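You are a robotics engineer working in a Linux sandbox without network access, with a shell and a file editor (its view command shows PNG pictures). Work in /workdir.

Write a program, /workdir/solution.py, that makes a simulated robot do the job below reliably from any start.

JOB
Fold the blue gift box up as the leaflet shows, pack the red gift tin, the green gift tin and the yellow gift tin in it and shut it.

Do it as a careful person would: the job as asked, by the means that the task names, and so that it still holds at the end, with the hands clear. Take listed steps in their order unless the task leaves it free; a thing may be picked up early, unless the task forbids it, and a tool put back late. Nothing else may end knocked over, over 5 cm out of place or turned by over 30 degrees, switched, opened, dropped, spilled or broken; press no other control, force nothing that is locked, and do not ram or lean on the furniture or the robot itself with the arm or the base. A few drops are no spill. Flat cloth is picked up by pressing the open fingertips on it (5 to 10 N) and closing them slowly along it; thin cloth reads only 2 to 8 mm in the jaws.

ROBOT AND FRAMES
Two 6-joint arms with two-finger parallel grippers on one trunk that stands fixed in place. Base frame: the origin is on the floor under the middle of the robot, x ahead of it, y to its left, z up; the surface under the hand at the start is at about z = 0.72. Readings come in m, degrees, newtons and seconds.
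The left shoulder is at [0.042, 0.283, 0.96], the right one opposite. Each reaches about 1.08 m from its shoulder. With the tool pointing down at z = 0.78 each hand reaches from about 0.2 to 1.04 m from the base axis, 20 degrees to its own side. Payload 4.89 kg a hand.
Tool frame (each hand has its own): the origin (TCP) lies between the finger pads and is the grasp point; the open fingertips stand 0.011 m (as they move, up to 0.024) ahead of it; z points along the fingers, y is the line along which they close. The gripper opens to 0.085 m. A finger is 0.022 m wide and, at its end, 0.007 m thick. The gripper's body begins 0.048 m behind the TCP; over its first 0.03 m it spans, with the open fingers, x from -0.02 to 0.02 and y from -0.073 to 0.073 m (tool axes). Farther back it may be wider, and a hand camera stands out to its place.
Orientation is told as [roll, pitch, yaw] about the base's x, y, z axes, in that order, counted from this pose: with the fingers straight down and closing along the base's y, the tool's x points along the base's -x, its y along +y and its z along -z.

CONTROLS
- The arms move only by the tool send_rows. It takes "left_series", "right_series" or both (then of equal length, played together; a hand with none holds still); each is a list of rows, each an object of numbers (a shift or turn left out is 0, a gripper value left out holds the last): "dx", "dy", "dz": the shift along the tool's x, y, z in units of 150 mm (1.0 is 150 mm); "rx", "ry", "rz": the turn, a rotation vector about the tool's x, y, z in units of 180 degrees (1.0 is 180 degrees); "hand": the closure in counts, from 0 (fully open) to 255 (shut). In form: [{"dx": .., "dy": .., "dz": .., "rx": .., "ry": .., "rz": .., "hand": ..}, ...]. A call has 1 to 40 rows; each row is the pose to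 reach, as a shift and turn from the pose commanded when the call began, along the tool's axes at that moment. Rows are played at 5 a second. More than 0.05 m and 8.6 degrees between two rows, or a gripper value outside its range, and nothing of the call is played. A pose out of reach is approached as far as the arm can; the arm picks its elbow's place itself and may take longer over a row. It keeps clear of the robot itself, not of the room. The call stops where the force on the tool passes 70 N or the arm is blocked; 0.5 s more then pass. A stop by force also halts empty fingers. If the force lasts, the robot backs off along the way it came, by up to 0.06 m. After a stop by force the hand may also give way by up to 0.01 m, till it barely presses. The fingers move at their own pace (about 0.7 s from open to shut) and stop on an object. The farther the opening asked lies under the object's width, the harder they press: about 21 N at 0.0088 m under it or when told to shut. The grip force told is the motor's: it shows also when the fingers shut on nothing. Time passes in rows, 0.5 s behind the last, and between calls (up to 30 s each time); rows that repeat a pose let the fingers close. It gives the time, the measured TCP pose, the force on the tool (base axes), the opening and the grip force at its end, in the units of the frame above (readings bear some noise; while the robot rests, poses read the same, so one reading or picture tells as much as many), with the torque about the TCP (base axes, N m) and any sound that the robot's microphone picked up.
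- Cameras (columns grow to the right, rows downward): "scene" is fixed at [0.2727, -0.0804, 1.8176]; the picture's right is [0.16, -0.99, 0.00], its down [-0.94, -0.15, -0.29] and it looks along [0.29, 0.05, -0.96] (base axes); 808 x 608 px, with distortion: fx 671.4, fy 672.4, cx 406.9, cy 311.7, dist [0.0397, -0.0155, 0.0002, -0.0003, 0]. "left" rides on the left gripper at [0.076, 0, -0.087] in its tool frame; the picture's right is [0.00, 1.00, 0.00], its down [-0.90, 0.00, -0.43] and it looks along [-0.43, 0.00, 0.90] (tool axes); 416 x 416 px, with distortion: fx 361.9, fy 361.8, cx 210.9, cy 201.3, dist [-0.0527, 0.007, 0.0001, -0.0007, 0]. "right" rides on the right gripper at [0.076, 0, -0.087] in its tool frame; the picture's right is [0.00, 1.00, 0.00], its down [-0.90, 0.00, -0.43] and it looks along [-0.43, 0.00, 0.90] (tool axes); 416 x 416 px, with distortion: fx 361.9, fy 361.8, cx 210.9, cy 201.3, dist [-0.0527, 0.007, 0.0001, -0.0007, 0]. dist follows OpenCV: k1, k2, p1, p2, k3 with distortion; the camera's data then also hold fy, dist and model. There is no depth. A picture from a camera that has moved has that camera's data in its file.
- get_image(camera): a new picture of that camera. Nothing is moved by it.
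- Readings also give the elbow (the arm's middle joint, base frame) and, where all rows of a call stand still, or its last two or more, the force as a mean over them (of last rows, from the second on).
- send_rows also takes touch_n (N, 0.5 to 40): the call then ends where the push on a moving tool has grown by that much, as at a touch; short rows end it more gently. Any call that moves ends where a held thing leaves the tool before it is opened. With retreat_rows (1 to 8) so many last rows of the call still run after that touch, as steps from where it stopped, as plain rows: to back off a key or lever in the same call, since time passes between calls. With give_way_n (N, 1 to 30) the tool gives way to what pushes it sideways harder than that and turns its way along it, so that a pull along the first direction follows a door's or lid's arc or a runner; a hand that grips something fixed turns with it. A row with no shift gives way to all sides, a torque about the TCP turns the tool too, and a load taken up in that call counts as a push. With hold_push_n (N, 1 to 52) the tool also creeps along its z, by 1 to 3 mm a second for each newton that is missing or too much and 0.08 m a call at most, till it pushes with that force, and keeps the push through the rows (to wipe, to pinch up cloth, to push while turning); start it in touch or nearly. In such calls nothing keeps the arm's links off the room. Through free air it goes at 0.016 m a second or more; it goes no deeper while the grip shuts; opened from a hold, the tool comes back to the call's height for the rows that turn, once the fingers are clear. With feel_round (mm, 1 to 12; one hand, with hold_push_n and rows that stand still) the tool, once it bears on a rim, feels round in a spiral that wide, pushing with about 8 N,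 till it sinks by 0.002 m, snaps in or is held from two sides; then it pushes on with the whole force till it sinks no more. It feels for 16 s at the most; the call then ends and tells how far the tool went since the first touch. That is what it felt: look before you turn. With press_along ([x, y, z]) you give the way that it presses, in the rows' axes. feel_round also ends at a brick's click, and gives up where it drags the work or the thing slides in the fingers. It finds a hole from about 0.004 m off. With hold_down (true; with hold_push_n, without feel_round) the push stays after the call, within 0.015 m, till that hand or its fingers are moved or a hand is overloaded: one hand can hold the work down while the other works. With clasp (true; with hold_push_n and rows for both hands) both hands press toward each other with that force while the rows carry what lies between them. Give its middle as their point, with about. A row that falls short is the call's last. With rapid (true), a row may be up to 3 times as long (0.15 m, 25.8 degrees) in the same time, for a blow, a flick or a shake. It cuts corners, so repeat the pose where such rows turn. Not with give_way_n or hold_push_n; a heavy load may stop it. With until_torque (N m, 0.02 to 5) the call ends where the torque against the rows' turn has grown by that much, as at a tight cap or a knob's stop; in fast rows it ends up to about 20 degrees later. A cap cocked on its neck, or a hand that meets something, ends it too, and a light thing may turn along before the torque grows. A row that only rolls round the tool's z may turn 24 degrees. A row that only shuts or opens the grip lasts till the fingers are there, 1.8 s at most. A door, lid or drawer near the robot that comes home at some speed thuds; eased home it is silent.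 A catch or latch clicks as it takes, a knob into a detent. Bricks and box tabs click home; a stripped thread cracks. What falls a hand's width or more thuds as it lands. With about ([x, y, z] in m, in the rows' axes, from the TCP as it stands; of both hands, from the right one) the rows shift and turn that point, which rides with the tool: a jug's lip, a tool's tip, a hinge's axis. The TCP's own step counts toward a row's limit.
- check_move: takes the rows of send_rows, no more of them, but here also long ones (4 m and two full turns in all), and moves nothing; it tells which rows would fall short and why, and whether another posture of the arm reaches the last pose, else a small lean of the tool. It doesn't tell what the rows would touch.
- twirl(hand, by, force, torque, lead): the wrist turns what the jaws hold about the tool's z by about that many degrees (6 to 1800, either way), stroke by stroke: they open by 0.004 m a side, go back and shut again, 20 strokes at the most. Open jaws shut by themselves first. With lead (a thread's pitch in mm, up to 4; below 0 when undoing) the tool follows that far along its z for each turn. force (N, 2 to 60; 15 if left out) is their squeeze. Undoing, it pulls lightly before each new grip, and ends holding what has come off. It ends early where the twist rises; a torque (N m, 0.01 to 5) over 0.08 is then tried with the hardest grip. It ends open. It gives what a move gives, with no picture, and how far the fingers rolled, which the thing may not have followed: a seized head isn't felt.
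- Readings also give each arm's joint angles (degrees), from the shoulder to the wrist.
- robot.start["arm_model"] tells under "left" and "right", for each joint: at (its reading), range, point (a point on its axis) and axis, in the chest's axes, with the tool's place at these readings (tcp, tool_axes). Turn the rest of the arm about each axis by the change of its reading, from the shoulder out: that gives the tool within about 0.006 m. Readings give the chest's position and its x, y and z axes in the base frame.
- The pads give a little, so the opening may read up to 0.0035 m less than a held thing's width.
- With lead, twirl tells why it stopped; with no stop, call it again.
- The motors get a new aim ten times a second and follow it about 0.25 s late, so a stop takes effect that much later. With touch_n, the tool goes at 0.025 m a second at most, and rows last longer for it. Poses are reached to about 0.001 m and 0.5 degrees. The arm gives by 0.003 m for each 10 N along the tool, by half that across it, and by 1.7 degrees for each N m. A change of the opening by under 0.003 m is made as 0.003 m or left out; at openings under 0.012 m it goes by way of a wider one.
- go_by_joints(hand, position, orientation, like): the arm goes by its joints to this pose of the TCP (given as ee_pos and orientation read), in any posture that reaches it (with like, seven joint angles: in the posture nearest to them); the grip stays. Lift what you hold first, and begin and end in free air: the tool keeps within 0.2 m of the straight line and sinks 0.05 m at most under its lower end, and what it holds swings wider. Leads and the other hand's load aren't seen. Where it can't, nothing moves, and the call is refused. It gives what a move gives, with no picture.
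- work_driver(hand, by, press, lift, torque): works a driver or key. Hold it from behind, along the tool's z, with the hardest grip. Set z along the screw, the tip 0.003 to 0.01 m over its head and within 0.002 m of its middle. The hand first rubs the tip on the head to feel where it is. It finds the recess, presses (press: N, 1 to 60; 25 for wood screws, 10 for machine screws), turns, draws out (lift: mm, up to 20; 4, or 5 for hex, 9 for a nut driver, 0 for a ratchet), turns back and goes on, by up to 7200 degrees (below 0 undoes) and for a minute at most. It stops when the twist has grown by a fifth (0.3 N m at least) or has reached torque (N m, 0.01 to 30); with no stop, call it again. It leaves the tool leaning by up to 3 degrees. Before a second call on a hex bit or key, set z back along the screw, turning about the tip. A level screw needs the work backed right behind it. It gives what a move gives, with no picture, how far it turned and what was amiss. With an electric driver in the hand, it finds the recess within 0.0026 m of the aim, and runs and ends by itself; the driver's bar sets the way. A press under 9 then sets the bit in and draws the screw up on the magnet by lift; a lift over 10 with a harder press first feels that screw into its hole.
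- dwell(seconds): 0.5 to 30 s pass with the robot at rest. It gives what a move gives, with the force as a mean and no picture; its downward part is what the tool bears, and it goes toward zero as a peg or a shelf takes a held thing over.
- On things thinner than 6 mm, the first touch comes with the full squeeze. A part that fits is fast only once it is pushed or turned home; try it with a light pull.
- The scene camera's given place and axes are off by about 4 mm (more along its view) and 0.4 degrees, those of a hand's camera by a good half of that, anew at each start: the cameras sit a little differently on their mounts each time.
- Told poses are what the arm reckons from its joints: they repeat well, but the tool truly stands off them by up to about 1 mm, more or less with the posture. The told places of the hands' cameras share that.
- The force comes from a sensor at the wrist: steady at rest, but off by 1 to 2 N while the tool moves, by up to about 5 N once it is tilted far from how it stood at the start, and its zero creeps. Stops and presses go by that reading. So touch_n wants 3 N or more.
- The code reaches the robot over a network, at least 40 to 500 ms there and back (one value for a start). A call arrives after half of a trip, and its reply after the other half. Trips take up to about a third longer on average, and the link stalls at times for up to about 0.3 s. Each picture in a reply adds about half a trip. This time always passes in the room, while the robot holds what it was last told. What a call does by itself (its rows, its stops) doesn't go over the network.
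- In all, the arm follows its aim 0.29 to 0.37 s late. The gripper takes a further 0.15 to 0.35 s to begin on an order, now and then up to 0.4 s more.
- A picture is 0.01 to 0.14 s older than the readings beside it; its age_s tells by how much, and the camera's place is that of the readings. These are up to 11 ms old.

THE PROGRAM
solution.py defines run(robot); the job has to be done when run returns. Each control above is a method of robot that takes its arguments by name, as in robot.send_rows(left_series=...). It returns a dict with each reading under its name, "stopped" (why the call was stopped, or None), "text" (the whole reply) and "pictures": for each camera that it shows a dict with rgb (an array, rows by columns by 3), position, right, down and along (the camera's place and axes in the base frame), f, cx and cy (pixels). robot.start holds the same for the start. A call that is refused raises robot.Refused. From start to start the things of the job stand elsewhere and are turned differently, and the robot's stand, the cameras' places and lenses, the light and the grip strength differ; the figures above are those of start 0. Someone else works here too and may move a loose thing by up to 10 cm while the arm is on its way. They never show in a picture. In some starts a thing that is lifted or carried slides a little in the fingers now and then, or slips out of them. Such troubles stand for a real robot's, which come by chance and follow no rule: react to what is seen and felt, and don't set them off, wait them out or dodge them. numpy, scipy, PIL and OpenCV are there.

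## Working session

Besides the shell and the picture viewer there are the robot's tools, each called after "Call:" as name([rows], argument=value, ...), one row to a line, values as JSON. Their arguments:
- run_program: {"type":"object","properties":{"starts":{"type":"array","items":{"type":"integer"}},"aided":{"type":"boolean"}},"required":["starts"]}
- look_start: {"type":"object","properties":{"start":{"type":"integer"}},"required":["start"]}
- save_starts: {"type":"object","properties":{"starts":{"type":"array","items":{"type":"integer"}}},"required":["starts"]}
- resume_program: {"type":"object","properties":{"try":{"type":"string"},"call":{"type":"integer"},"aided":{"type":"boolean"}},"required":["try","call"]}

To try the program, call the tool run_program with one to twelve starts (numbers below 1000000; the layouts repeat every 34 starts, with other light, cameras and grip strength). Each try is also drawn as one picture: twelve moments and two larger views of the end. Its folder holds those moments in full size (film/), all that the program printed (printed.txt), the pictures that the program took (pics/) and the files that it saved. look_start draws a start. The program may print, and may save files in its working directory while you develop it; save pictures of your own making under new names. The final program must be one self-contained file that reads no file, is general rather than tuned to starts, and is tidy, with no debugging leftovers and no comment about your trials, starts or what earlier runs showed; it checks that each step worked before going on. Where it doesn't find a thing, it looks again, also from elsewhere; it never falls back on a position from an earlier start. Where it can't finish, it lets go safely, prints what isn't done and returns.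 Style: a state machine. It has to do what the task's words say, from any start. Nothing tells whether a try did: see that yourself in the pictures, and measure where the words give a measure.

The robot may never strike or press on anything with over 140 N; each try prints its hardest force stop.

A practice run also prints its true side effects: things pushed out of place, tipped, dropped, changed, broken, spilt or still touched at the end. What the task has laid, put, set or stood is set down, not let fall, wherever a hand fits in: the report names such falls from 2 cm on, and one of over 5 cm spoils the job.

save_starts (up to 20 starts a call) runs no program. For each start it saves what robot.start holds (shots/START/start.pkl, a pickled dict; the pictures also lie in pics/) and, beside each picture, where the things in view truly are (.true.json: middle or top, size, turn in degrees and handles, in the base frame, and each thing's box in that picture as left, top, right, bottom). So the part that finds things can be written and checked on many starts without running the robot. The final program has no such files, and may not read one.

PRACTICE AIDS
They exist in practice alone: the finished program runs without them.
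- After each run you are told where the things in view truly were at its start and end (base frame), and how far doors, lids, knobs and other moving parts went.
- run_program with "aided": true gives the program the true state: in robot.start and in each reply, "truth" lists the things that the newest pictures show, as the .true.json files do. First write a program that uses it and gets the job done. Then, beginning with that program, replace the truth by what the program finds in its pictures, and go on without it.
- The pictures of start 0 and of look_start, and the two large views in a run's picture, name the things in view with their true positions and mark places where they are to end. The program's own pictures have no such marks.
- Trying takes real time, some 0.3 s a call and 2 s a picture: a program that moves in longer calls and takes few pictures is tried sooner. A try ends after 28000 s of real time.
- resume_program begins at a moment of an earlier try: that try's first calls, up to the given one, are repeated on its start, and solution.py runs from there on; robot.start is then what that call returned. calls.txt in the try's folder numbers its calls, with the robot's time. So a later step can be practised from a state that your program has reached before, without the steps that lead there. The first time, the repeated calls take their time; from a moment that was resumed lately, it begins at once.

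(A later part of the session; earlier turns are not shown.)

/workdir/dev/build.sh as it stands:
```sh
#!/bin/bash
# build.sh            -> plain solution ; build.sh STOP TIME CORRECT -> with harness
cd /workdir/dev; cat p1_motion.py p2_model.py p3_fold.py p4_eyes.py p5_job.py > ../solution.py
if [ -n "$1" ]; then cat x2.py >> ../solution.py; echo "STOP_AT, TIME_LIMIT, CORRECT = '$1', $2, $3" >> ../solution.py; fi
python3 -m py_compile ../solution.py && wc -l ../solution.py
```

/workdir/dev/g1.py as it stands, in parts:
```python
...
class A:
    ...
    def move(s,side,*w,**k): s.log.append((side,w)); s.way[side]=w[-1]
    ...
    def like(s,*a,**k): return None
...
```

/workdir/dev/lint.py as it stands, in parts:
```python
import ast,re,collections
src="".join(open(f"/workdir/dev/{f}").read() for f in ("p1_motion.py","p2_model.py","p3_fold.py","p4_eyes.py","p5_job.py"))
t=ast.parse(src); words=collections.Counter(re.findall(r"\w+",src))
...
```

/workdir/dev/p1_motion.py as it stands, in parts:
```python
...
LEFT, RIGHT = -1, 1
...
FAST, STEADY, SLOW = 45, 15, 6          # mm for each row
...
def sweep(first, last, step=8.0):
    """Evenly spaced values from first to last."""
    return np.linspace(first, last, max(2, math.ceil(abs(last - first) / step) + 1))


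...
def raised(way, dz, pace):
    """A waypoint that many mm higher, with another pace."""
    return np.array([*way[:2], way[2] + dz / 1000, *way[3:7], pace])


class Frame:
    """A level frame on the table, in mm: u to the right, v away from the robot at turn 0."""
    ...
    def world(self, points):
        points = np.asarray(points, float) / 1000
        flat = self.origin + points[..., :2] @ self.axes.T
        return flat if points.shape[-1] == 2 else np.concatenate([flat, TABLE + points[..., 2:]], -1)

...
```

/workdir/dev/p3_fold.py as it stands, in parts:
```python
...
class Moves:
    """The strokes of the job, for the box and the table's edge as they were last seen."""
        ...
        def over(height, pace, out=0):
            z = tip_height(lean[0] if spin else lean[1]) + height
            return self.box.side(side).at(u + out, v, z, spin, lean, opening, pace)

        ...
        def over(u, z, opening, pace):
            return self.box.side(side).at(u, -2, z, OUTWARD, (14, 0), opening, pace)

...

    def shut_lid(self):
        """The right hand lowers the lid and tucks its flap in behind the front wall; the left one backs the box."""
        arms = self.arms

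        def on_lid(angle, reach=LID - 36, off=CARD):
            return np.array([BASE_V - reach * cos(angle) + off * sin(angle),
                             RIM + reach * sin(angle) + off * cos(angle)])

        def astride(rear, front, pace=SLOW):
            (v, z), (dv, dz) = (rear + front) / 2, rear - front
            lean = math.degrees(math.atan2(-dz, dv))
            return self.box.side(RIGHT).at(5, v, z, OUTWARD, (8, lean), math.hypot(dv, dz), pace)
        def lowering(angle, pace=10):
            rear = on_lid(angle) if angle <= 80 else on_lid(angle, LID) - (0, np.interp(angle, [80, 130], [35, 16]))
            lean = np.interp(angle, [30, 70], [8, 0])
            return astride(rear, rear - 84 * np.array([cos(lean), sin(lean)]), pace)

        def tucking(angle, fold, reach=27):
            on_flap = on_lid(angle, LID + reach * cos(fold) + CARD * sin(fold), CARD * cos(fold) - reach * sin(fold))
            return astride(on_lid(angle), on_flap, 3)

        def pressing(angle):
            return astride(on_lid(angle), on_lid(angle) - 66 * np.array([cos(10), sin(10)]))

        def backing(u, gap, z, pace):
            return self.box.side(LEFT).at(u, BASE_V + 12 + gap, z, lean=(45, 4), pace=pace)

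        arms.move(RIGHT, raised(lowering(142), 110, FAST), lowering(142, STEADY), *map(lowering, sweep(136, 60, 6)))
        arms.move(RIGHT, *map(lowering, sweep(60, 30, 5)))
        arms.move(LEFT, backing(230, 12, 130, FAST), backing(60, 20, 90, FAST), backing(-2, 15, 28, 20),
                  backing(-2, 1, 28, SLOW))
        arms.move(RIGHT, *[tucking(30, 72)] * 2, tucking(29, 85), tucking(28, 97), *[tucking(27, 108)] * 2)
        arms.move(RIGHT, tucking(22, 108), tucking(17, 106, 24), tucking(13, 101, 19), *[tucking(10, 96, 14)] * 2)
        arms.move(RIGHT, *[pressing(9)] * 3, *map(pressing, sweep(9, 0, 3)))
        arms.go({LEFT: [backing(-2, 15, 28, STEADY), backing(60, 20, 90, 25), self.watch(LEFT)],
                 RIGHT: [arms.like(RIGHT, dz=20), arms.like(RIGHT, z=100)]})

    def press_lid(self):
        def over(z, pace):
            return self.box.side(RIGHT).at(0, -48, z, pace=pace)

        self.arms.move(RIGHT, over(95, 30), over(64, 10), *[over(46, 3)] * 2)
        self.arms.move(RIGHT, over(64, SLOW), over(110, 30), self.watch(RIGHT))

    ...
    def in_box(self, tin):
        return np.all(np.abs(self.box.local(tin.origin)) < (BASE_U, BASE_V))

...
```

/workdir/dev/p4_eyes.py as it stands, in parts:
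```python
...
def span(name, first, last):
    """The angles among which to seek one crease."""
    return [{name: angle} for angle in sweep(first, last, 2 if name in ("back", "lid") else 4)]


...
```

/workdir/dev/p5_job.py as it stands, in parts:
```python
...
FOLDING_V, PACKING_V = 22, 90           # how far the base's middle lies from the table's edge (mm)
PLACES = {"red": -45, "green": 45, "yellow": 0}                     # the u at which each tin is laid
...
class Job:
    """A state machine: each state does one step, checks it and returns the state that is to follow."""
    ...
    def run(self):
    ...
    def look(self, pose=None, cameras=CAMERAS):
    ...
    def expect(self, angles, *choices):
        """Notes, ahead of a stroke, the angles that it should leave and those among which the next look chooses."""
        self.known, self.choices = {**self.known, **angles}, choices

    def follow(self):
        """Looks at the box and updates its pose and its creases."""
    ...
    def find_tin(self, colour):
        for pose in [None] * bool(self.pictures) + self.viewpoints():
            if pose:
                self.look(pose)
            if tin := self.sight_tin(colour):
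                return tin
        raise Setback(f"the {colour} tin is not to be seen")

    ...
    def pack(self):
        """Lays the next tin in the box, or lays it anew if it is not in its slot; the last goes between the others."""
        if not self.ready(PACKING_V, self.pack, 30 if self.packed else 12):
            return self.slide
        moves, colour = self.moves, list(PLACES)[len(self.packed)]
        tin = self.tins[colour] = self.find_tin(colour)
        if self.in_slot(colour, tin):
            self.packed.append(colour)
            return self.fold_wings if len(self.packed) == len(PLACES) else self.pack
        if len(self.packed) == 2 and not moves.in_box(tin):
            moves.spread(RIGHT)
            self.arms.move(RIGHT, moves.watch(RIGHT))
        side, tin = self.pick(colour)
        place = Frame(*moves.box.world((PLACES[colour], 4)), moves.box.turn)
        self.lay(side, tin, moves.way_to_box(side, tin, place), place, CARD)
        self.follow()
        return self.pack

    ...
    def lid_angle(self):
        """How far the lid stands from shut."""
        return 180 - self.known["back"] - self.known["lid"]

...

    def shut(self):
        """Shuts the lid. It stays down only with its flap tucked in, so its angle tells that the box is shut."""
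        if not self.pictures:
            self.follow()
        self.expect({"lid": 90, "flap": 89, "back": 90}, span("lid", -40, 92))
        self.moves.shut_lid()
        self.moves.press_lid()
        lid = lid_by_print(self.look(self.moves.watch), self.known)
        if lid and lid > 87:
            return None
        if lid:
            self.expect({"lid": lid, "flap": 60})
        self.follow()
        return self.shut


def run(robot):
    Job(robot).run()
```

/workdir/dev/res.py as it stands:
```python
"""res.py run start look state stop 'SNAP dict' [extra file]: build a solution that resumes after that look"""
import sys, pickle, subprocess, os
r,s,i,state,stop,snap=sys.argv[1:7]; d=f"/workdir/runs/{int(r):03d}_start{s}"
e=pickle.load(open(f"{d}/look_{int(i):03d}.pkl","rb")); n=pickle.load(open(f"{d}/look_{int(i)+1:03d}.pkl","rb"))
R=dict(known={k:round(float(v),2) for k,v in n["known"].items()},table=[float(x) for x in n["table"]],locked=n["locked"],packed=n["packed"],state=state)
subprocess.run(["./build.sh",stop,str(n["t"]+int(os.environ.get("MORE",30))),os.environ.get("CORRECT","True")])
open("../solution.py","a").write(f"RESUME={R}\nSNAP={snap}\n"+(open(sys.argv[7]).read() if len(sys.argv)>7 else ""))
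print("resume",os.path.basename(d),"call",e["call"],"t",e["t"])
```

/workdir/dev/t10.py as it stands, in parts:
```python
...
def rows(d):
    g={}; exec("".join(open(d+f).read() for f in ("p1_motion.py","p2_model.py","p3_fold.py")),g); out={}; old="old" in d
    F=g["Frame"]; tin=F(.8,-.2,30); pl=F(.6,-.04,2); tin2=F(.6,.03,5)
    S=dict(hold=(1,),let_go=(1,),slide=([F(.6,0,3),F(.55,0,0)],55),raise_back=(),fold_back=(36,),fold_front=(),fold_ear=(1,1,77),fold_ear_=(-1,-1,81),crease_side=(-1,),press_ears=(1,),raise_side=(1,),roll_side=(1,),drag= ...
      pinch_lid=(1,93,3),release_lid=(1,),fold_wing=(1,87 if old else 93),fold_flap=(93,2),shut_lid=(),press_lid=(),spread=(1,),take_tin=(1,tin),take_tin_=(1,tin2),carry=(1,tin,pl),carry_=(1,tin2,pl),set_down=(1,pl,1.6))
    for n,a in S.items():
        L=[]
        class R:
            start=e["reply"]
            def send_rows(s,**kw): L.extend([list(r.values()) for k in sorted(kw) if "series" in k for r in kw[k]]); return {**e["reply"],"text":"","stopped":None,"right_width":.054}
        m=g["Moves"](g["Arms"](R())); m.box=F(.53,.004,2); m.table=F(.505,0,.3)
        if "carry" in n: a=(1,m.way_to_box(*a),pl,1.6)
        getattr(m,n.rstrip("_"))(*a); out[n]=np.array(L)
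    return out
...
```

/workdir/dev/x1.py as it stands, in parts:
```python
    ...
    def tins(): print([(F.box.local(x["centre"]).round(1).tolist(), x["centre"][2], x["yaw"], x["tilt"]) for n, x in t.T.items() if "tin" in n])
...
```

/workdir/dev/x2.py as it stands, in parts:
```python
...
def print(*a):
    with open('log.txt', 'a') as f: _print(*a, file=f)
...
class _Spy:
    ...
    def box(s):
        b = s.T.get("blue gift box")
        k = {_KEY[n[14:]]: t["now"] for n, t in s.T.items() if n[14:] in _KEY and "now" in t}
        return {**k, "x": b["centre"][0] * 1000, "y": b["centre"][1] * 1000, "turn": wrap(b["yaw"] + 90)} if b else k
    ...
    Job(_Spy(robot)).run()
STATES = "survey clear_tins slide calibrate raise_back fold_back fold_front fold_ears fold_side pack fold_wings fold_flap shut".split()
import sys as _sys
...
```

```bash
cd /workdir/dev; cat ed.py; python3 - <<'EOF'
def sub(f,a,b):
    s=open(f).read(); assert s.count(a)==1,(f,a,s.count(a)); open(f,'w').write(s.replace(a,b))
sub('p3_fold.py','''        """The right hand lowers the lid and tucks its flap in behind the front wall; the left one backs the box."""
''','''        """The right hand lowers the lid and tucks its flap in behind the front wall; the left one backs the box.
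        The stroke stops where a wing or the flap catches on a wall."""
''')
sub('p3_fold.py','''        arms.move(RIGHT, *map(lowering, sweep(60, 30, 5)))
''','''        arms.move(RIGHT, *map(lowering, sweep(60, 30, 5)), touch_n=12)
''')
sub('p3_fold.py','''tucking(29, 85), tucking(28, 97), *[tucking(27, 108)] * 2)
        arms.move(RIGHT, tucking(22, 108), tucking(17, 106, 24), tucking(13, 101, 19), *[tucking(10, 96, 14)] * 2)
''','''tucking(29, 88), tucking(28, 103), *[tucking(27, 118)] * 2)
        arms.move(RIGHT, tucking(22, 118), tucking(17, 115, 24), tucking(13, 106, 19), *[tucking(10, 98, 14)] * 2,
                  touch_n=12)
''')
sub('p3_fold.py','''                 RIGHT: [arms.like(RIGHT, dz=20), arms.like(RIGHT, z=100)]})
''','''                 RIGHT: [arms.like(RIGHT, dz=20), arms.like(RIGHT, z=180, pace=25)]})
''')
sub('p3_fold.py','''        self.arms.move(RIGHT, over(95, 30), over(64, 10), *[over(46, 3)] * 2)
''','''        self.arms.move(RIGHT, over(120, FAST), over(64, 10), *[over(46, 3)] * 2)
''')
s=open('p5_job.py').read(); i=s.index('    def shut(self):'); j=s.index('\n\ndef run(robot)')
s=s[:i]+'''    def lid_down(self, least):
        """Whether the lid has come down by that angle and stays there, as it does only with its flap tucked in."""
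        lid = lid_by_print(self.look(self.moves.watch), self.known)
        if lid and lid > least:
            return True
        if lid:
            self.expect({"lid": lid, "flap": 60})
        self.follow()
        return False

    def shut(self):
        if not self.pictures:
            self.follow()
        self.expect({"lid": 90, "flap": 89, "back": 90}, span("lid", -40, 92))
        self.moves.shut_lid()
        return self.press_lid if self.lid_down(78) else self.shut

    def press_lid(self):
        if not self.pictures:
            self.follow()
        self.moves.press_lid()
        return None if self.lid_down(87) else self.shut
'''+s[j:]
open('p5_job.py','w').write(s)
sub('p5_job.py','''        if not self.ready(PACKING_V, self.pack, 30 if self.packed else 12):
            return self.slide
        moves, colour = self.moves, list(PLACES)[len(self.packed)]
        tin = self.tins[colour] = self.find_tin(colour)
''','''        moves, colour = self.moves, list(PLACES)[len(self.packed)]
        ready = self.ready(PACKING_V, self.pack, 12)
        tin = self.tins[colour] = self.find_tin(colour)
        if not (ready or self.packed or moves.in_box(tin)):         # only the empty box can be slid
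            return self.slide
''')
sub('x2.py','fold_flap shut".split()','fold_flap shut press_lid".split()')
EOF
cat > e1.py <<'EOF'
_sl, _lbp = Moves.shut_lid, lid_by_print
_OFFS = [OFF]
def _sl2(s):
    keep = s.box
    if _OFFS: s.box = Frame(*s.box.world((0, _OFFS.pop())), s.box.turn)
    try: _sl(s)
    finally: s.box = keep
Moves.shut_lid = _sl2
def lid_by_print(p, k):
    a = _lbp(p, k); print("   print says", a); return a
EOF
grep -B3 -A3 "> shut" ../runs/034_start132/log.txt | cut -c1-160
sed 's/OFF\]/0]/' e1.py > e2.py; MORE=200 python3 res.py 34 132 27 shut none '{"shut_lid":(99,("scene",)),"press_lid":(99,("scene",))}' e2.py
```

```text
def sub(f,a,b):
    s=open(f).read(); assert s.count(a)==1,(f,a,s.count(a)); open(f,'w').write(s.replace(a,b))
def between(f,a,b,new):
    s=open(f).read(); i=s.index(a); j=s.index(b,i) if b else len(s); open(f,'w').write(s[:i]+new+s[j:])
> fold_flap #216 t=615 F=0
  L27 follow 3s sup 823/1325 err 0.2 0.1 -0.3 | flap=72 lid=-35 x=546 | MISS rt+14 ri-14
> fold_flap #226 t=649 F=5
> shut #226 t=649 F=0
    #232 shut_lid t=676 stopped in row 11 (right hand): the held thing left the tool
  L29 follow 1s sup 645/922 err -0.1 -0.4 -0.3 | flap=56 lid=53 | MISS rt+14 ri-14
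> shut #245 t=696 F=34
    #251 shut_lid t=721 stopped in row 9 (right hand): the held thing left the tool
Done: the box is folded, packed and shut.
cpu 47
1559 ../solution.py
resume 034_start132 call 226 t 648.7
```

Call:
resume_program(try="034_start132", call=226, aided=true)

```text
start 132: the program ran to its end; ended at 703 s after 34 calls; force stops 1, the hardest at 70 N; side effects: none; picture: runs/046_start132/film.png
truly, at the start (base frame, m): blue gift box middle [0.7, 0.001, 0.721], turned 2.0 degrees; red gift tin middle [0.615, -0.357, 0.731], turned -23.0 degrees; blue gift box inside top [0.699, 0.005, 0.722], turned 2.0 degrees; green gift tin middle [0.776, -0.444, 0.731], turned 65.0 degrees; yellow gift tin middle [0.535, 0.361, 0.731], turned -90.0 degrees; blue gift box left lid wing middle [0.567, 0.184, 0.721], turned to 0.0 degrees (shut 90.0, open 0.0); blue gift box left back ear middle [0.554, 0.088, 0.721], turned to 0.0 degrees (shut 90.0, open 0.0); blue gift box lid middle [0.694, 0.184, 0.721], turned to 0.0 degrees (shut 90.0, open 0.0); blue gift box left wall top middle [0.529, -0.004, 0.721], turned to 0.0 degrees (shut 90.0, open 0.0); blue gift box left outer wall middle [0.558, -0.003, 0.721], turned to 0.0 degrees (shut 90.0, open 0.0); blue gift box left inner wall middle [0.501, -0.005, 0.721], turned to 0.0 degrees (shut 90.0, open 0.0); blue gift box back wall middle [0.697, 0.093, 0.721], turned to -0.0 degrees (shut 90.0, open 0.0); blue gift box tuck flap middle [0.691, 0.272, 0.721], turned to 0.0 degrees (shut 90.0, open 0.0); blue gift box left front ear middle [0.56, -0.093, 0.721], turned to -0.0 degrees (shut 90.0, open 0.0); blue gift box right lid wing middle [0.821, 0.191, 0.721], turned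 to 0.0 degrees (shut 90.0, open 0.0); blue gift box front wall middle [0.702, -0.09, 0.721], turned to 0.0 degrees (shut 90.0, open 0.0)
truly, at the end (base frame, m): blue gift box right wall top middle [0.548, -0.112, 0.773], turned to 79.8 degrees (shut 90.0, open 0.0); blue gift box left wall top middle [0.549, 0.115, 0.773], turned to 94.5 degrees (shut 90.0, open 0.0); blue gift box right front ear middle [0.511, -0.112, 0.746], turned to 89.6 degrees (shut 90.0, open 0.0); blue gift box right lid wing middle [0.545, -0.106, 0.751], turned to 89.1 degrees (shut 90.0, open 0.0); blue gift box left lid wing middle [0.546, 0.109, 0.751], turned to 90.8 degrees (shut 90.0, open 0.0); blue gift box right outer wall middle [0.548, -0.114, 0.747], turned to 89.6 degrees (shut 90.0, open 0.0); blue gift box right inner wall middle [0.548, -0.109, 0.748], turned to 99.4 degrees (shut 90.0, open 0.0); blue gift box left outer wall middle [0.549, 0.118, 0.747], turned to 89.5 degrees (shut 90.0, open 0.0); blue gift box left inner wall middle [0.549, 0.112, 0.747], turned to 84.7 degrees (shut 90.0, open 0.0); blue gift box lid middle [0.548, 0.002, 0.771], turned to 90.8 degrees (shut 90.0, open 0.0); blue gift box front wall middle [0.482, 0.002, 0.747], turned to 89.2 degrees (shut 90.0, open 0.0); blue gift box tuck flap middle [0.484, 0.002, 0.746], turned to 88.8 degrees (shut 90.0, open 0.0); blue gift box back wall middle [0.614, 0.001, 0.747], turned to 91.1 degrees (shut 90.0, open 0.0)
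truly, parts that move: blue gift box left lid wing turns from 90 (shut) to 0 (open) degrees: 0 at the start, 0 to 172 on the way, 90.8 at the end; blue gift box left back ear turns from 90 (shut) to 0 (open) degrees: 0 at the start, -23.6 to 137.8 on the way, 89.6 at the end; blue gift box lid turns from 90 (shut) to 0 (open) degrees: 0 at the start, -76.6 to 91 on the way, 90.8 at the end; blue gift box left wall top turns from 90 (shut) to 0 (open) degrees: 0 at the start, 0 to 95.6 on the way, 94.5 at the end; blue gift box left outer wall turns from 90 (shut) to 0 (open) degrees: 0 at the start, 0 to 90.1 on the way, 89.5 at the end; blue gift box left inner wall turns from 90 (shut) to 0 (open) degrees: 0 at the start, -0.8 to 106.8 on the way, 84.7 at the end; blue gift box back wall turns from 90 (shut) to 0 (open) degrees: -0 at the start, -1 to 154.1 on the way, 91.1 at the end; blue gift box tuck flap turns from 90 (shut) to 0 (open) degrees: 0 at the start, 0 to 137.6 on the way, 88.8 at the end
press_lid ['red', 'green', 'yellow']
```

```bash
cd /workdir; d=$(ls -d runs/0* | tail -1); echo $d; cat $d/log.txt | cut -c1-260
```

```text
runs/046_start132
> shut #0 t=0 F=0
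  L0 follow 1s sup 389/738 err 0.4 -0.1 -0.3 | rw=89 lw=91 rt=80 lt=94 ro=90 ri=99 lo=90 li=85 flap=72 lid=-35 front=90 x=546 | MISS rt+14 ri-14 flap+21 lid+129
   S0 shut_lid rF=[1, 0, 0] w=85 flap=72 lid=27 rw=89 front=90 lw=91 rt=80 back=92 lt=94 ri=99 ro=90 li=85 x=546 y=1 turn=0
   S1 shut_lid rF=[1, -1, 2] w=85 lid=57
   S2 shut_lid lF=[0, 0, -2] w=0 lo=90
   S3 shut_lid rF=[-2, 1, 2] w=37 flap=111 lid=62 x=548
   S4 shut_lid rF=[0, 0, 1] w=40 flap=98 lid=79
   S5 shut_lid rF=[0, -1, 2] w=66 flap=91 lid=89
   S6 shut_lid lF=[0, -1, 0] w=0 rF=[0, 0, 0] w=66
   print says 89.0
> press_lid #23 t=692 F=2
   S7 press_lid rF=[-3, -2, 12] w=0 flap=88 lid=91 rfe=90 lfe=90
   S8 press_lid rF=[1, 1, 0] w=0
   print says 91.0
Done: the box is folded, packed and shut.
cpu 3
```

```bash
cd /workdir/dev; cat > mk.sh <<'EOF'
#!/bin/bash
# mk.sh OFF run start look
sed "s/OFF\]/$1]/" e1.py > e2.py
echo 'RESUME["known"].update(lid=-35, flap=73)' >> e2.py
CORRECT=False MORE=250 python3 res.py $2 $3 $4 shut none '{"shut_lid":(99,("scene",)),"press_lid":(99,("scene",))}' e2.py
EOF
chmod +x mk.sh; ./mk.sh -4 34 132 27
```

```text
1559 ../solution.py
resume 034_start132 call 226 t 648.7
```

Call:
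resume_program(try="034_start132", call=226, aided=true)

```text
start 132: the program ran to its end; ended at 703 s after 34 calls; force stops 0; side effects: none; picture: runs/047_start132/film.png
truly, at the start (base frame, m): blue gift box middle [0.7, 0.001, 0.721], turned 2.0 degrees; red gift tin middle [0.615, -0.357, 0.731], turned -23.0 degrees; blue gift box inside top [0.699, 0.005, 0.722], turned 2.0 degrees; green gift tin middle [0.776, -0.444, 0.731], turned 65.0 degrees; yellow gift tin middle [0.535, 0.361, 0.731], turned -90.0 degrees; blue gift box left lid wing middle [0.567, 0.184, 0.721], turned to 0.0 degrees (shut 90.0, open 0.0); blue gift box left back ear middle [0.554, 0.088, 0.721], turned to 0.0 degrees (shut 90.0, open 0.0); blue gift box lid middle [0.694, 0.184, 0.721], turned to 0.0 degrees (shut 90.0, open 0.0); blue gift box left wall top middle [0.529, -0.004, 0.721], turned to 0.0 degrees (shut 90.0, open 0.0); blue gift box left outer wall middle [0.558, -0.003, 0.721], turned to 0.0 degrees (shut 90.0, open 0.0); blue gift box left inner wall middle [0.501, -0.005, 0.721], turned to 0.0 degrees (shut 90.0, open 0.0); blue gift box back wall middle [0.697, 0.093, 0.721], turned to -0.0 degrees (shut 90.0, open 0.0); blue gift box tuck flap middle [0.691, 0.272, 0.721], turned to 0.0 degrees (shut 90.0, open 0.0); blue gift box left front ear middle [0.56, -0.093, 0.721], turned to -0.0 degrees (shut 90.0, open 0.0); blue gift box right lid wing middle [0.821, 0.191, 0.721], turned to 0.0 degrees (shut 90.0, open 0.0); blue gift box front wall middle [0.702, -0.09, 0.721], turned to 0.0 degrees (shut 90.0, open 0.0)
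truly, at the end (base frame, m): blue gift box right wall top middle [0.544, -0.112, 0.773], turned to 79.8 degrees (shut 90.0, open 0.0); blue gift box left wall top middle [0.545, 0.115, 0.773], turned to 94.5 degrees (shut 90.0, open 0.0); blue gift box right lid wing middle [0.541, -0.106, 0.751], turned to 89.1 degrees (shut 90.0, open 0.0); blue gift box left lid wing middle [0.542, 0.109, 0.751], turned to 90.8 degrees (shut 90.0, open 0.0); blue gift box right outer wall middle [0.544, -0.114, 0.747], turned to 89.6 degrees (shut 90.0, open 0.0); blue gift box right inner wall middle [0.544, -0.109, 0.748], turned to 99.4 degrees (shut 90.0, open 0.0); blue gift box left outer wall middle [0.545, 0.118, 0.747], turned to 89.5 degrees (shut 90.0, open 0.0); blue gift box left inner wall middle [0.545, 0.112, 0.747], turned to 84.7 degrees (shut 90.0, open 0.0); blue gift box lid middle [0.545, 0.002, 0.771], turned to 90.9 degrees (shut 90.0, open 0.0); blue gift box front wall middle [0.478, 0.002, 0.747], turned to 89.3 degrees (shut 90.0, open 0.0); blue gift box tuck flap middle [0.48, 0.002, 0.746], turned to 88.6 degrees (shut 90.0, open 0.0); blue gift box back wall middle [0.61, 0.001, 0.747], turned to 91.0 degrees (shut 90.0, open 0.0)
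truly, parts that move: blue gift box left lid wing turns from 90 (shut) to 0 (open) degrees: 0 at the start, 0 to 90.8 on the way, 90.8 at the end; blue gift box left back ear turns from 90 (shut) to 0 (open) degrees: 0 at the start, 0 to 0 on the way, 0 at the end; blue gift box lid turns from 90 (shut) to 0 (open) degrees: 0 at the start, -35.4 to 91 on the way, 90.9 at the end; blue gift box left wall top turns from 90 (shut) to 0 (open) degrees: 0 at the start, 0 to 94.5 on the way, 94.5 at the end; blue gift box left outer wall turns from 90 (shut) to 0 (open) degrees: 0 at the start, 0 to 89.5 on the way, 89.5 at the end; blue gift box left inner wall turns from 90 (shut) to 0 (open) degrees: 0 at the start, 0 to 84.7 on the way, 84.7 at the end; blue gift box back wall turns from 90 (shut) to 0 (open) degrees: -0 at the start, -0 to 91.5 on the way, 91 at the end; blue gift box tuck flap turns from 90 (shut) to 0 (open) degrees: 0 at the start, 0 to 111.9 on the way, 88.6 at the end
press_lid ['red', 'green', 'yellow']
```

```bash
cd /workdir; d=$(ls -d runs/0* | tail -1); echo $d; cat $d/log.txt | cut -c1-200; cd dev; ./mk.sh 4 34 132 27
```

```text
runs/047_start132
> shut #0 t=0 F=0
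  L0 follow 1s sup 650/1007 err 0.3 -0.0 -0.3 | rw=89 lw=91 rt=80 lt=94 ro=90 ri=99 lo=90 li=85 flap=72 lid=-35 front=90 x=546 | MISS rt+14 ri-14
   S0 shut_lid rF=[1, 0, 0] w=85 flap=72 lid=29 rw=89 front=90 lw=91 rt=80 back=92 lt=94 ri=99 ro=90 li=85 x=546 y=1 turn=0
   S1 shut_lid rF=[0, -1, 2] w=85 lid=59
   S2 shut_lid lF=[1, -1, -2] w=0 lo=90
   S3 shut_lid rF=[-2, 0, 2] w=37 flap=112 lid=64
   S4 shut_lid rF=[1, 0, 1] w=39 flap=98 lid=79
   S5 shut_lid rF=[0, 0, 3] w=67 flap=91 lid=89
   S6 shut_lid lF=[0, 0, -1] w=0 rF=[1, 0, 0] w=67
   print says 90.0
> press_lid #23 t=691 F=3
   S7 press_lid rF=[-2, -2, 12] w=0 flap=88 lid=91 lfe=90 rfe=90
   S8 press_lid rF=[2, 0, -1] w=0
   print says 91.0
Done: the box is folded, packed and shut.
cpu 3
1559 ../solution.py
resume 034_start132 call 226 t 648.7
```

Call:
resume_program(try="034_start132", call=226, aided=true)

```text
start 132: the program ran to its end; ended at 703 s after 34 calls; force stops 0; side effects: none; picture: runs/048_start132/film.png
truly, at the start (base frame, m): blue gift box middle [0.7, 0.001, 0.721], turned 2.0 degrees; red gift tin middle [0.615, -0.357, 0.731], turned -23.0 degrees; blue gift box inside top [0.699, 0.005, 0.722], turned 2.0 degrees; green gift tin middle [0.776, -0.444, 0.731], turned 65.0 degrees; yellow gift tin middle [0.535, 0.361, 0.731], turned -90.0 degrees; blue gift box left lid wing middle [0.567, 0.184, 0.721], turned to 0.0 degrees (shut 90.0, open 0.0); blue gift box left back ear middle [0.554, 0.088, 0.721], turned to 0.0 degrees (shut 90.0, open 0.0); blue gift box lid middle [0.694, 0.184, 0.721], turned to 0.0 degrees (shut 90.0, open 0.0); blue gift box left wall top middle [0.529, -0.004, 0.721], turned to 0.0 degrees (shut 90.0, open 0.0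); blue gift box left outer wall middle [0.558, -0.003, 0.721], turned to 0.0 degrees (shut 90.0, open 0.0); blue gift box left inner wall middle [0.501, -0.005, 0.721], turned to 0.0 degrees (shut 90.0, open 0.0); blue gift box back wall middle [0.697, 0.093, 0.721], turned to -0.0 degrees (shut 90.0, open 0.0); blue gift box tuck flap middle [0.691, 0.272, 0.721], turned to 0.0 degrees (shut 90.0, open 0.0); blue gift box left front ear middle [0.56, -0.093, 0.721], turned to -0.0 degrees (shut 90.0, open 0.0); blue gift box right lid wing middle [0.821, 0.191, 0.721], turned to 0.0 degrees (shut 90.0, open 0.0); blue gift box front wall middle [0.702, -0.09, 0.721], turned to 0.0 degrees (shut 90.0, open 0.0)
truly, at the end (base frame, m): blue gift box right wall top middle [0.555, -0.111, 0.773], turned to 79.8 degrees (shut 90.0, open 0.0); blue gift box left wall top middle [0.551, 0.116, 0.773], turned to 94.5 degrees (shut 90.0, open 0.0); blue gift box left front ear middle [0.514, 0.115, 0.746], turned to 89.6 degrees (shut 90.0, open 0.0); blue gift box left lid wing middle [0.549, 0.11, 0.751], turned to 90.8 degrees (shut 90.0, open 0.0); blue gift box right lid wing middle [0.552, -0.106, 0.751], turned to 89.1 degrees (shut 90.0, open 0.0); blue gift box left outer wall middle [0.551, 0.118, 0.747], turned to 89.5 degrees (shut 90.0, open 0.0); blue gift box right outer wall middle [0.555, -0.114, 0.747], turned to 89.6 degrees (shut 90.0, open 0.0); blue gift box right inner wall middle [0.555, -0.109, 0.748], turned to 99.4 degrees (shut 90.0, open 0.0); blue gift box left inner wall middle [0.551, 0.113, 0.747], turned to 84.7 degrees (shut 90.0, open 0.0); blue gift box lid middle [0.553, 0.002, 0.771], turned to 91.0 degrees (shut 90.0, open 0.0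); blue gift box front wall middle [0.486, 0.001, 0.747], turned to 89.3 degrees (shut 90.0, open 0.0); blue gift box tuck flap middle [0.489, 0.001, 0.746], turned to 88.5 degrees (shut 90.0, open 0.0); blue gift box back wall middle [0.618, 0.003, 0.747], turned to 90.8 degrees (shut 90.0, open 0.0)
truly, parts that move: blue gift box left lid wing turns from 90 (shut) to 0 (open) degrees: 0 at the start, 0 to 90.8 on the way, 90.8 at the end; blue gift box left back ear turns from 90 (shut) to 0 (open) degrees: 0 at the start, 0 to 0 on the way, 0 at the end; blue gift box lid turns from 90 (shut) to 0 (open) degrees: 0 at the start, -35.4 to 91 on the way, 91 at the end; blue gift box left wall top turns from 90 (shut) to 0 (open) degrees: 0 at the start, 0 to 94.5 on the way, 94.5 at the end; blue gift box left outer wall turns from 90 (shut) to 0 (open) degrees: 0 at the start, 0 to 89.5 on the way, 89.5 at the end; blue gift box left inner wall turns from 90 (shut) to 0 (open) degrees: 0 at the start, 0 to 84.7 on the way, 84.7 at the end; blue gift box back wall turns from 90 (shut) to 0 (open) degrees: -0 at the start, -0 to 91.5 on the way, 90.8 at the end; blue gift box tuck flap turns from 90 (shut) to 0 (open) degrees: 0 at the start, 0 to 111.2 on the way, 88.5 at the end
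press_lid ['red', 'green', 'yellow']
```

```bash
cd /workdir; d=$(ls -d runs/0* | tail -1); echo $d; cat $d/log.txt | cut -c1-200; cd dev; ./mk.sh -10 34 132 27
```

```text
runs/048_start132
> shut #0 t=0 F=0
  L0 follow 1s sup 650/1006 err 0.3 0.0 -0.3 | rw=89 lw=91 rt=80 lt=94 ro=90 ri=99 lo=90 li=85 flap=72 lid=-35 front=90 x=546 | MISS rt+14 ri-14
   S0 shut_lid rF=[1, 0, 0] w=85 flap=72 lid=25 rw=89 lw=91 front=90 rt=80 back=92 lt=94 ri=99 ro=90 li=85 x=546 y=1 turn=0
   S1 shut_lid rF=[0, 0, 2] w=85 lid=56
   S2 shut_lid lF=[0, -1, -2] w=0 lo=90
   S3 shut_lid rF=[0, -1, 1] w=37 flap=111 lid=62 x=553
   S4 shut_lid rF=[1, 0, 1] w=40 flap=98 lid=78
   S5 shut_lid rF=[0, 0, 2] w=67 flap=91 lid=89
   S6 shut_lid lF=[0, -1, -1] w=0 rF=[0, 0, 0] w=66
   print says 89.0
> press_lid #23 t=691 F=2
   S7 press_lid rF=[-3, -3, 11] w=0 flap=88 lid=91 rfe=90
   S8 press_lid rF=[1, 0, -1] w=0
   print says 91.0
Done: the box is folded, packed and shut.
cpu 2
1559 ../solution.py
resume 034_start132 call 226 t 648.7
```

Call:
resume_program(try="034_start132", call=226, aided=true)

```text
start 132: the program ran to its end; ended at 952 s after 165 calls; force stops 0; side effects: none; picture: runs/049_start132/film.png
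truly, at the start (base frame, m): blue gift box middle [0.7, 0.001, 0.721], turned 2.0 degrees; red gift tin middle [0.615, -0.357, 0.731], turned -23.0 degrees; blue gift box inside top [0.699, 0.005, 0.722], turned 2.0 degrees; green gift tin middle [0.776, -0.444, 0.731], turned 65.0 degrees; yellow gift tin middle [0.535, 0.361, 0.731], turned -90.0 degrees; blue gift box left lid wing middle [0.567, 0.184, 0.721], turned to 0.0 degrees (shut 90.0, open 0.0); blue gift box left back ear middle [0.554, 0.088, 0.721], turned to 0.0 degrees (shut 90.0, open 0.0); blue gift box lid middle [0.694, 0.184, 0.721], turned to 0.0 degrees (shut 90.0, open 0.0); blue gift box left wall top middle [0.529, -0.004, 0.721], turned to 0.0 degrees (shut 90.0, open 0.0); blue gift box left outer wall middle [0.558, -0.003, 0.721], turned to 0.0 degrees (shut 90.0, open 0.0); blue gift box left inner wall middle [0.501, -0.005, 0.721], turned to 0.0 degrees (shut 90.0, open 0.0); blue gift box back wall middle [0.697, 0.093, 0.721], turned to -0.0 degrees (shut 90.0, open 0.0); blue gift box tuck flap middle [0.691, 0.272, 0.721], turned to 0.0 degrees (shut 90.0, open 0.0); blue gift box left front ear middle [0.56, -0.093, 0.721], turned to -0.0 degrees (shut 90.0, open 0.0); blue gift box right lid wing middle [0.821, 0.191, 0.721], turned to 0.0 degrees (shut 90.0, open 0.0); blue gift box front wall middle [0.702, -0.09, 0.721], turned to 0.0 degrees (shut 90.0, open 0.0)
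truly, at the end (base frame, m): blue gift box middle [0.551, 0.002, 0.721], turned -88.0 degrees; red gift tin middle [0.544, 0.075, 0.733], turned 4.0 degrees; yellow gift tin middle [0.55, 0.001, 0.733], turned -178.0 degrees; blue gift box lid middle [0.56, 0.002, 0.808], turned to 56.2 degrees (shut 90.0, open 0.0); blue gift box tuck flap middle [0.485, -0.001, 0.852], turned to 8.6 degrees (shut 90.0, open 0.0); blue gift box left lid wing middle [0.543, 0.109, 0.793], turned to 90.7 degrees (shut 90.0, open 0.0); blue gift box back wall middle [0.616, 0.004, 0.747], turned to 91.4 degrees (shut 90.0, open 0.0); blue gift box right wall top middle [0.555, -0.112, 0.773], turned to 79.7 degrees (shut 90.0, open 0.0); blue gift box front wall middle [0.485, -0.001, 0.747], turned to 90.8 degrees (shut 90.0, open 0.0); blue gift box left wall top middle [0.546, 0.115, 0.773], turned to 94.4 degrees (shut 90.0, open 0.0); blue gift box right outer wall middle [0.555, -0.114, 0.747], turned to 89.6 degrees (shut 90.0, open 0.0); blue gift box left outer wall middle [0.546, 0.117, 0.747], turned to 89.5 degrees (shut 90.0, open 0.0)
truly, parts that move: blue gift box left lid wing turns from 90 (shut) to 0 (open) degrees: 0 at the start, 0 to 90.8 on the way, 90.7 at the end; blue gift box left back ear turns from 90 (shut) to 0 (open) degrees: 0 at the start, 0 to 0 on the way, 0 at the end; blue gift box lid turns from 90 (shut) to 0 (open) degrees: 0 at the start, -35.4 to 87.9 on the way, 56.2 at the end; blue gift box left wall top turns from 90 (shut) to 0 (open) degrees: 0 at the start, 0 to 94.5 on the way, 94.4 at the end; blue gift box left outer wall turns from 90 (shut) to 0 (open) degrees: 0 at the start, 0 to 89.5 on the way, 89.5 at the end; blue gift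 box left inner wall turns from 90 (shut) to 0 (open) degrees: 0 at the start, 0 to 84.8 on the way, 84.8 at the end; blue gift box back wall turns from 90 (shut) to 0 (open) degrees: -0 at the start, -0 to 91.5 on the way, 91.4 at the end; blue gift box tuck flap turns from 90 (shut) to 0 (open) degrees: 0 at the start, -32.9 to 72.2 on the way, 8.6 at the end
shut ['red', 'green', 'yellow']
```

```bash
cd /workdir; d=$(ls -d runs/0* | tail -1); echo $d; cat $d/log.txt | cut -c1-200; cp dev/old/solution_037.py solution.py
```

```text
runs/049_start132
> shut #0 t=0 F=0
  L0 follow 1s sup 650/1006 err 0.3 0.0 -0.3 | rw=89 lw=91 rt=80 lt=94 ro=90 ri=99 lo=90 li=85 flap=72 lid=-35 front=90 x=546 | MISS rt+14 ri-14
   S0 shut_lid rF=[1, -2, 31] w=86 flap=31 lid=16 rw=89 lw=91 front=90 rt=80 back=92 lt=94 ri=99 ro=90 li=85 x=528 y=1 turn=0
   S1 shut_lid rF=[0, 0, 2] w=85 flap=19 lid=62 x=551
   S2 shut_lid lF=[0, 0, -1] w=0 lid=58 lo=90 x=538
   S3 shut_lid rF=[-13, 0, 15] w=63 flap=47 back=86
    #14 shut_lid t=680 stopped in row 11 (right hand): the force on the tool changed by as much as was asked; the commanded pose now lies on th
shut: a move was stopped: stopped in row 11 (right hand): the force on the tool changed by as much as was asked; the commanded pose now lies on the row's line, as far along as the tool got
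    #15 back_off t=682 stopped in row 1 (right hand): the held thing left the tool
> shut #19 t=691 F=31
  L1 follow 3s sup 544/884 err 0.4 -0.4 -0.0 | flap=-5 lid=45 | MISS flap+76 rt+14 ri-14
   S4 shut_lid rF=[0, 0, 0] w=84 flap=0 back=91 x=544
   S5 shut_lid rF=[1, 0, 1] w=85 flap=11 lid=74
   S6 shut_lid lF=[0, 0, -1] w=0 flap=13
   S7 shut_lid rF=[1, 0, 2] w=36 flap=8 lid=76
   S8 shut_lid rF=[1, 0, 2] w=38 lid=86
   S9 shut_lid rF=[0, 0, 5] w=67 flap=24 lid=88
   S10 shut_lid lF=[0, 0, -1] w=0 rF=[1, 0, 0] w=66 flap=8 lid=54
   print says 56.0
  L3 follow 1s sup 565/819 err 0.2 -0.4 -0.1 | flap=8 lid=54 back=91 | MISS flap+57 rt+14 ri-14
> shut #46 t=737 F=5
   S11 shut_lid rF=[0, 0, 0] w=85 lid=57
   S12 shut_lid rF=[1, 0, 1] w=85 lid=75
   S13 shut_lid lF=[0, 0, -2] w=0
   S14 shut_lid rF=[1, 0, 1] w=36
   S15 shut_lid rF=[1, 1, 2] w=39 lid=86
   S16 shut_lid rF=[1, 0, 5] w=67 flap=24 lid=88
   S17 shut_lid lF=[0, -1, -1] w=0 rF=[1, 0, 0] w=66 flap=8 lid=55
   print says 57.0
  L5 follow 1s sup 396/632 err -0.1 -0.4 0.1 | | MISS flap+46 rt+14 ri-14
> shut #69 t=778 F=5
   S18 shut_lid rF=[1, 0, 0] w=84 lid=57
   S19 shut_lid rF=[1, 0, 0] w=84 lid=75
   S20 shut_lid lF=[1, -1, -1] w=0
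   S21 shut_lid rF=[1, 0, 2] w=36
   S22 shut_lid rF=[0, 0, 1] w=39 lid=86
   S23 shut_lid rF=[0, 0, 5] w=67 flap=24 lid=88
   S24 shut_lid lF=[0, 0, 0] w=0 rF=[0, 0, 0] w=66 flap=8 lid=56
   print says 57.0
  L7 follow 1s sup 398/631 err 0.1 -0.3 0.1 | | MISS flap+45 rt+14 ri-14
> shut #92 t=819 F=5
   S25 shut_lid rF=[1, 0, 0] w=85 lid=58
   S26 shut_lid rF=[1, 0, 1] w=85 lid=75
   S27 shut_lid lF=[0, -1, -1] w=0
   S28 shut_lid rF=[1, 0, 1] w=36 lid=76 x=546
   S29 shut_lid rF=[1, 0, 2] w=39 lid=86
   S30 shut_lid rF=[0, 0, 5] w=66 flap=22 lid=88
   S31 shut_lid lF=[0, 0, -1] w=0 rF=[0, 0, 0] w=66 flap=9 lid=56
   print says 57.0
  L9 follow 1s sup 478/709 err 0.5 0.2 0.3 | | MISS flap+56 rt+14 ri-14
> shut #115 t=860 F=5
   S32 shut_lid rF=[1, 0, 0] w=84 lid=58
   S33 shut_lid rF=[1, 0, 0] w=84 lid=75
   S34 shut_lid lF=[1, 0, -1] w=0
   S35 shut_lid rF=[1, 0, 1] w=36 lid=76 x=548
   S36 shut_lid rF=[0, 0, 1] w=39 lid=86
   S37 shut_lid rF=[1, 0, 5] w=67 flap=23 lid=88
   S38 shut_lid lF=[1, -1, -1] w=0 rF=[0, 0, 0] w=66 flap=9 lid=56
   print says 57.0
  L11 follow 1s sup 466/698 err 0.7 0.2 -0.2 | | MISS flap+56 rt+14 ri-14
> shut #138 t=901 F=5
   S39 shut_lid rF=[1, 1, 0] w=84 lid=58
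   S40 shut_lid rF=[1, 0, 1] w=84 lid=75
   S41 shut_lid lF=[1, 0, -1] w=0
   S42 shut_lid rF=[1, 0, 1] w=36 lid=76 x=551
   S43 shut_lid rF=[0, 0, 1] w=40 lid=86
   S44 shut_lid rF=[-1, 0, 4] w=66 flap=23 lid=88
   S45 shut_lid lF=[0, 0, -1] w=0 rF=[1, 0, 0] w=66 flap=9 lid=56
   print says 57.0
  L13 follow 1s sup 466/692 err 0.0 -0.3 0.4 | x=551 | MISS flap+56 rt+14 ri-14
> shut #161 t=941 F=4
END time 951.8
cpu 13
```

```bash
cd /workdir/dev; python3 - <<'EOF'
from ed import sub
sub('p3_fold.py','''        arms.move(RIGHT, raised(lowering(142), 110, FAST), lowering(142, STEADY), *map(lowering, sweep(136, 60, 6)))
        arms.move(RIGHT, *map(lowering, sweep(60, 30, 5)), touch_n=12)
''','''        arms.move(RIGHT, raised(lowering(142), 110, FAST), raised(lowering(142), 40, STEADY))
        arms.move(RIGHT, *map(lowering, sweep(142, 30, 6)), touch_n=12)
''')
sub('p3_fold.py','''        The stroke stops where a wing or the flap catches on a wall."""''','''        The stroke stops where a wing or the flap catches."""''')
sub('p5_job.py','''            self.expect({"lid": lid, "flap": 60})
''','''            self.expect({"lid": lid}, span("flap", 0, 110))
''')
sub('p5_job.py','''        self.expect({"lid": 90, "flap": 89, "back": 90}, span("lid", -40, 92))
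''','''        if self.known["flap"] < 35 and self.lid_angle() > 20:
            return self.fold_flap
        self.expect({"lid": 90, "flap": 89, "back": 90}, span("lid", -40, 92), span("flap", 0, 110))
''')
EOF
./mk.sh -10 34 132 27
```

```text
1561 ../solution.py
resume 034_start132 call 226 t 648.7
```

Call:
resume_program(try="034_start132", call=226, aided=true)

```text
start 132: the program ran to its end; ended at 728 s after 42 calls; force stops 0; side effects: none; picture: runs/050_start132/film.png
truly, at the start (base frame, m): blue gift box middle [0.7, 0.001, 0.721], turned 2.0 degrees; red gift tin middle [0.615, -0.357, 0.731], turned -23.0 degrees; blue gift box inside top [0.699, 0.005, 0.722], turned 2.0 degrees; green gift tin middle [0.776, -0.444, 0.731], turned 65.0 degrees; yellow gift tin middle [0.535, 0.361, 0.731], turned -90.0 degrees; blue gift box left lid wing middle [0.567, 0.184, 0.721], turned to 0.0 degrees (shut 90.0, open 0.0); blue gift box left back ear middle [0.554, 0.088, 0.721], turned to 0.0 degrees (shut 90.0, open 0.0); blue gift box lid middle [0.694, 0.184, 0.721], turned to 0.0 degrees (shut 90.0, open 0.0); blue gift box left wall top middle [0.529, -0.004, 0.721], turned to 0.0 degrees (shut 90.0, open 0.0); blue gift box left outer wall middle [0.558, -0.003, 0.721], turned to 0.0 degrees (shut 90.0, open 0.0); blue gift box left inner wall middle [0.501, -0.005, 0.721], turned to 0.0 degrees (shut 90.0, open 0.0); blue gift box back wall middle [0.697, 0.093, 0.721], turned to -0.0 degrees (shut 90.0, open 0.0); blue gift box tuck flap middle [0.691, 0.272, 0.721], turned to 0.0 degrees (shut 90.0, open 0.0); blue gift box left front ear middle [0.56, -0.093, 0.721], turned to -0.0 degrees (shut 90.0, open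 0.0); blue gift box right lid wing middle [0.821, 0.191, 0.721], turned to 0.0 degrees (shut 90.0, open 0.0); blue gift box front wall middle [0.702, -0.09, 0.721], turned to 0.0 degrees (shut 90.0, open 0.0)
truly, at the end (base frame, m): blue gift box right wall top middle [0.548, -0.112, 0.773], turned to 79.8 degrees (shut 90.0, open 0.0); blue gift box left wall top middle [0.548, 0.115, 0.773], turned to 94.4 degrees (shut 90.0, open 0.0); blue gift box right front ear middle [0.511, -0.112, 0.746], turned to 89.6 degrees (shut 90.0, open 0.0); blue gift box left front ear middle [0.511, 0.115, 0.746], turned to 89.6 degrees (shut 90.0, open 0.0); blue gift box right lid wing middle [0.545, -0.106, 0.751], turned to 89.1 degrees (shut 90.0, open 0.0); blue gift box left lid wing middle [0.545, 0.109, 0.751], turned to 90.8 degrees (shut 90.0, open 0.0); blue gift box right outer wall middle [0.548, -0.114, 0.747], turned to 89.6 degrees (shut 90.0, open 0.0); blue gift box left outer wall middle [0.548, 0.118, 0.747], turned to 89.5 degrees (shut 90.0, open 0.0); blue gift box right inner wall middle [0.548, -0.109, 0.748], turned to 99.4 degrees (shut 90.0, open 0.0); blue gift box left inner wall middle [0.548, 0.112, 0.747], turned to 84.7 degrees (shut 90.0, open 0.0); blue gift box lid middle [0.548, 0.002, 0.771], turned to 90.5 degrees (shut 90.0, open 0.0); blue gift box front wall middle [0.482, 0.001, 0.747], turned to 89.2 degrees (shut 90.0, open 0.0); blue gift box tuck flap middle [0.484, 0.001, 0.746], turned to 89.0 degrees (shut 90.0, open 0.0); blue gift box back wall middle [0.614, 0.002, 0.747], turned to 91.3 degrees (shut 90.0, open 0.0)
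truly, parts that move: blue gift box left lid wing turns from 90 (shut) to 0 (open) degrees: 0 at the start, 0 to 90.8 on the way, 90.8 at the end; blue gift box left back ear turns from 90 (shut) to 0 (open) degrees: 0 at the start, 0 to 0 on the way, 0 at the end; blue gift box lid turns from 90 (shut) to 0 (open) degrees: 0 at the start, -35.4 to 90.6 on the way, 90.5 at the end; blue gift box left wall top turns from 90 (shut) to 0 (open) degrees: 0 at the start, 0 to 94.5 on the way, 94.4 at the end; blue gift box left outer wall turns from 90 (shut) to 0 (open) degrees: 0 at the start, 0 to 89.5 on the way, 89.5 at the end; blue gift box left inner wall turns from 90 (shut) to 0 (open) degrees: 0 at the start, 0 to 84.7 on the way, 84.7 at the end; blue gift box back wall turns from 90 (shut) to 0 (open) degrees: -0 at the start, -0 to 91.5 on the way, 91.3 at the end; blue gift box tuck flap turns from 90 (shut) to 0 (open) degrees: 0 at the start, 0 to 140.1 on the way, 89 at the end
press_lid ['red', 'green', 'yellow']
```

```bash
cd /workdir; d=$(ls -d runs/0* | tail -1); echo $d; cat $d/log.txt | cut -c1-200 | head -50; cp dev/old/solution_037.py solution.py; sed -n '226,232p;268,276p' runs/049_start132/calls.txt
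```

```text
runs/050_start132
> shut #0 t=0 F=0
  L0 follow 1s sup 650/1006 err 0.3 0.0 -0.3 | rw=89 lw=91 rt=80 lt=94 ro=90 ri=99 lo=90 li=85 flap=72 lid=-35 front=90 x=546 | MISS rt+14 ri-14
   S0 shut_lid rF=[0, 0, 1] w=85 flap=72 lid=-35 rw=89 lw=91 back=91 rt=80 lt=94 ri=99 ro=90 li=85 lo=90 x=546 y=1 turn=0
    #7 shut_lid t=665 stopped in row 22 (right hand): the force on the tool changed by as much as was asked; the commanded pose now lies on th
shut: a move was stopped: stopped in row 22 (right hand): the force on the tool changed by as much as was asked; the commanded pose now lies on the row's line, as far along as the tool got
> shut #9 t=669 F=1
  L1 follow 3s sup 638/999 err 0.2 0.0 -0.3 | flap=57 lid=-17 | MISS rt+14 ri-14
   S1 shut_lid rF=[1, 1, 3] w=86 flap=140 lid=-26
   S2 shut_lid rF=[1, -1, 1] w=85 flap=79 lid=57 front=90
   S3 shut_lid lF=[0, -1, -1] w=0
   S4 shut_lid rF=[-1, 0, 3] w=36 flap=112 lid=62 x=548
   S5 shut_lid rF=[2, 1, 2] w=39 flap=98 lid=78
   S6 shut_lid rF=[0, 1, 1] w=66 flap=91 lid=88
   S7 shut_lid lF=[-1, -1, 0] w=0 rF=[1, -1, 0] w=66
   print says 89.0
> press_lid #31 t=716 F=3
   S8 press_lid rF=[0, 0, 10] w=0 flap=89 lid=91
   S9 press_lid rF=[1, 1, 0] w=0
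   print says 91.0
Done: the box is folded, packed and shut.
cpu 6
226 649.7 s get_image
227 650.0 s get_image
228 650.3 s get_image
229 650.6 s get_image
230 652.0 s send_rows
231 652.2 s get_image
232 652.6 s get_image
268 735.0 s send_rows
269 735.2 s get_image
270 735.6 s get_image
271 735.9 s get_image
272 737.3 s send_rows
273 737.5 s get_image
274 737.9 s get_image
275 738.3 s get_image
276 747.9 s send_rows
```

```bash
cd /workdir/dev; python3 - <<'EOF'
from ed import sub
sub('p3_fold.py','    def shut_lid(self):','    def shut_lid(self, lid):')
sub('p3_fold.py','''        arms.move(RIGHT, raised(lowering(142), 110, FAST), raised(lowering(142), 40, STEADY))
        arms.move(RIGHT, *map(lowering, sweep(142, 30, 6)), touch_n=12)
''','''        first = max(lid + 17, 60)
        arms.move(RIGHT, raised(lowering(first), 110, FAST), raised(lowering(first), 40, STEADY))
        arms.move(RIGHT, *map(lowering, sweep(first, 30, 6)), touch_n=12)
''')
sub('p5_job.py','''        if self.known["flap"] < 35 and self.lid_angle() > 20:
''','''        lid = self.lid_angle()
        if self.known["flap"] < 35 and lid > 20:
''')
sub('p5_job.py','self.moves.shut_lid()','self.moves.shut_lid(lid)')
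sub('e1.py','def _sl2(s):','def _sl2(s, lid):'); sub('e1.py','try: _sl(s)','try: _sl(s, lid)')
EOF
sed "s/OFF\]/0]/" e1.py > e2.py; cat >> e2.py <<'EOF'
def retry(s):
    s.lid_down(78); return s.shut
Job.retry = retry
EOF
CORRECT=False MORE=200 python3 res.py 49 132 3 retry none '{"shut_lid":(99,("scene",)),"pinch_lid":(99,("scene",)),"fold_flap":(99,("scene",))}' e2.py
```

```text
1563 ../solution.py
resume 049_start132 call 46 t 737.3
```

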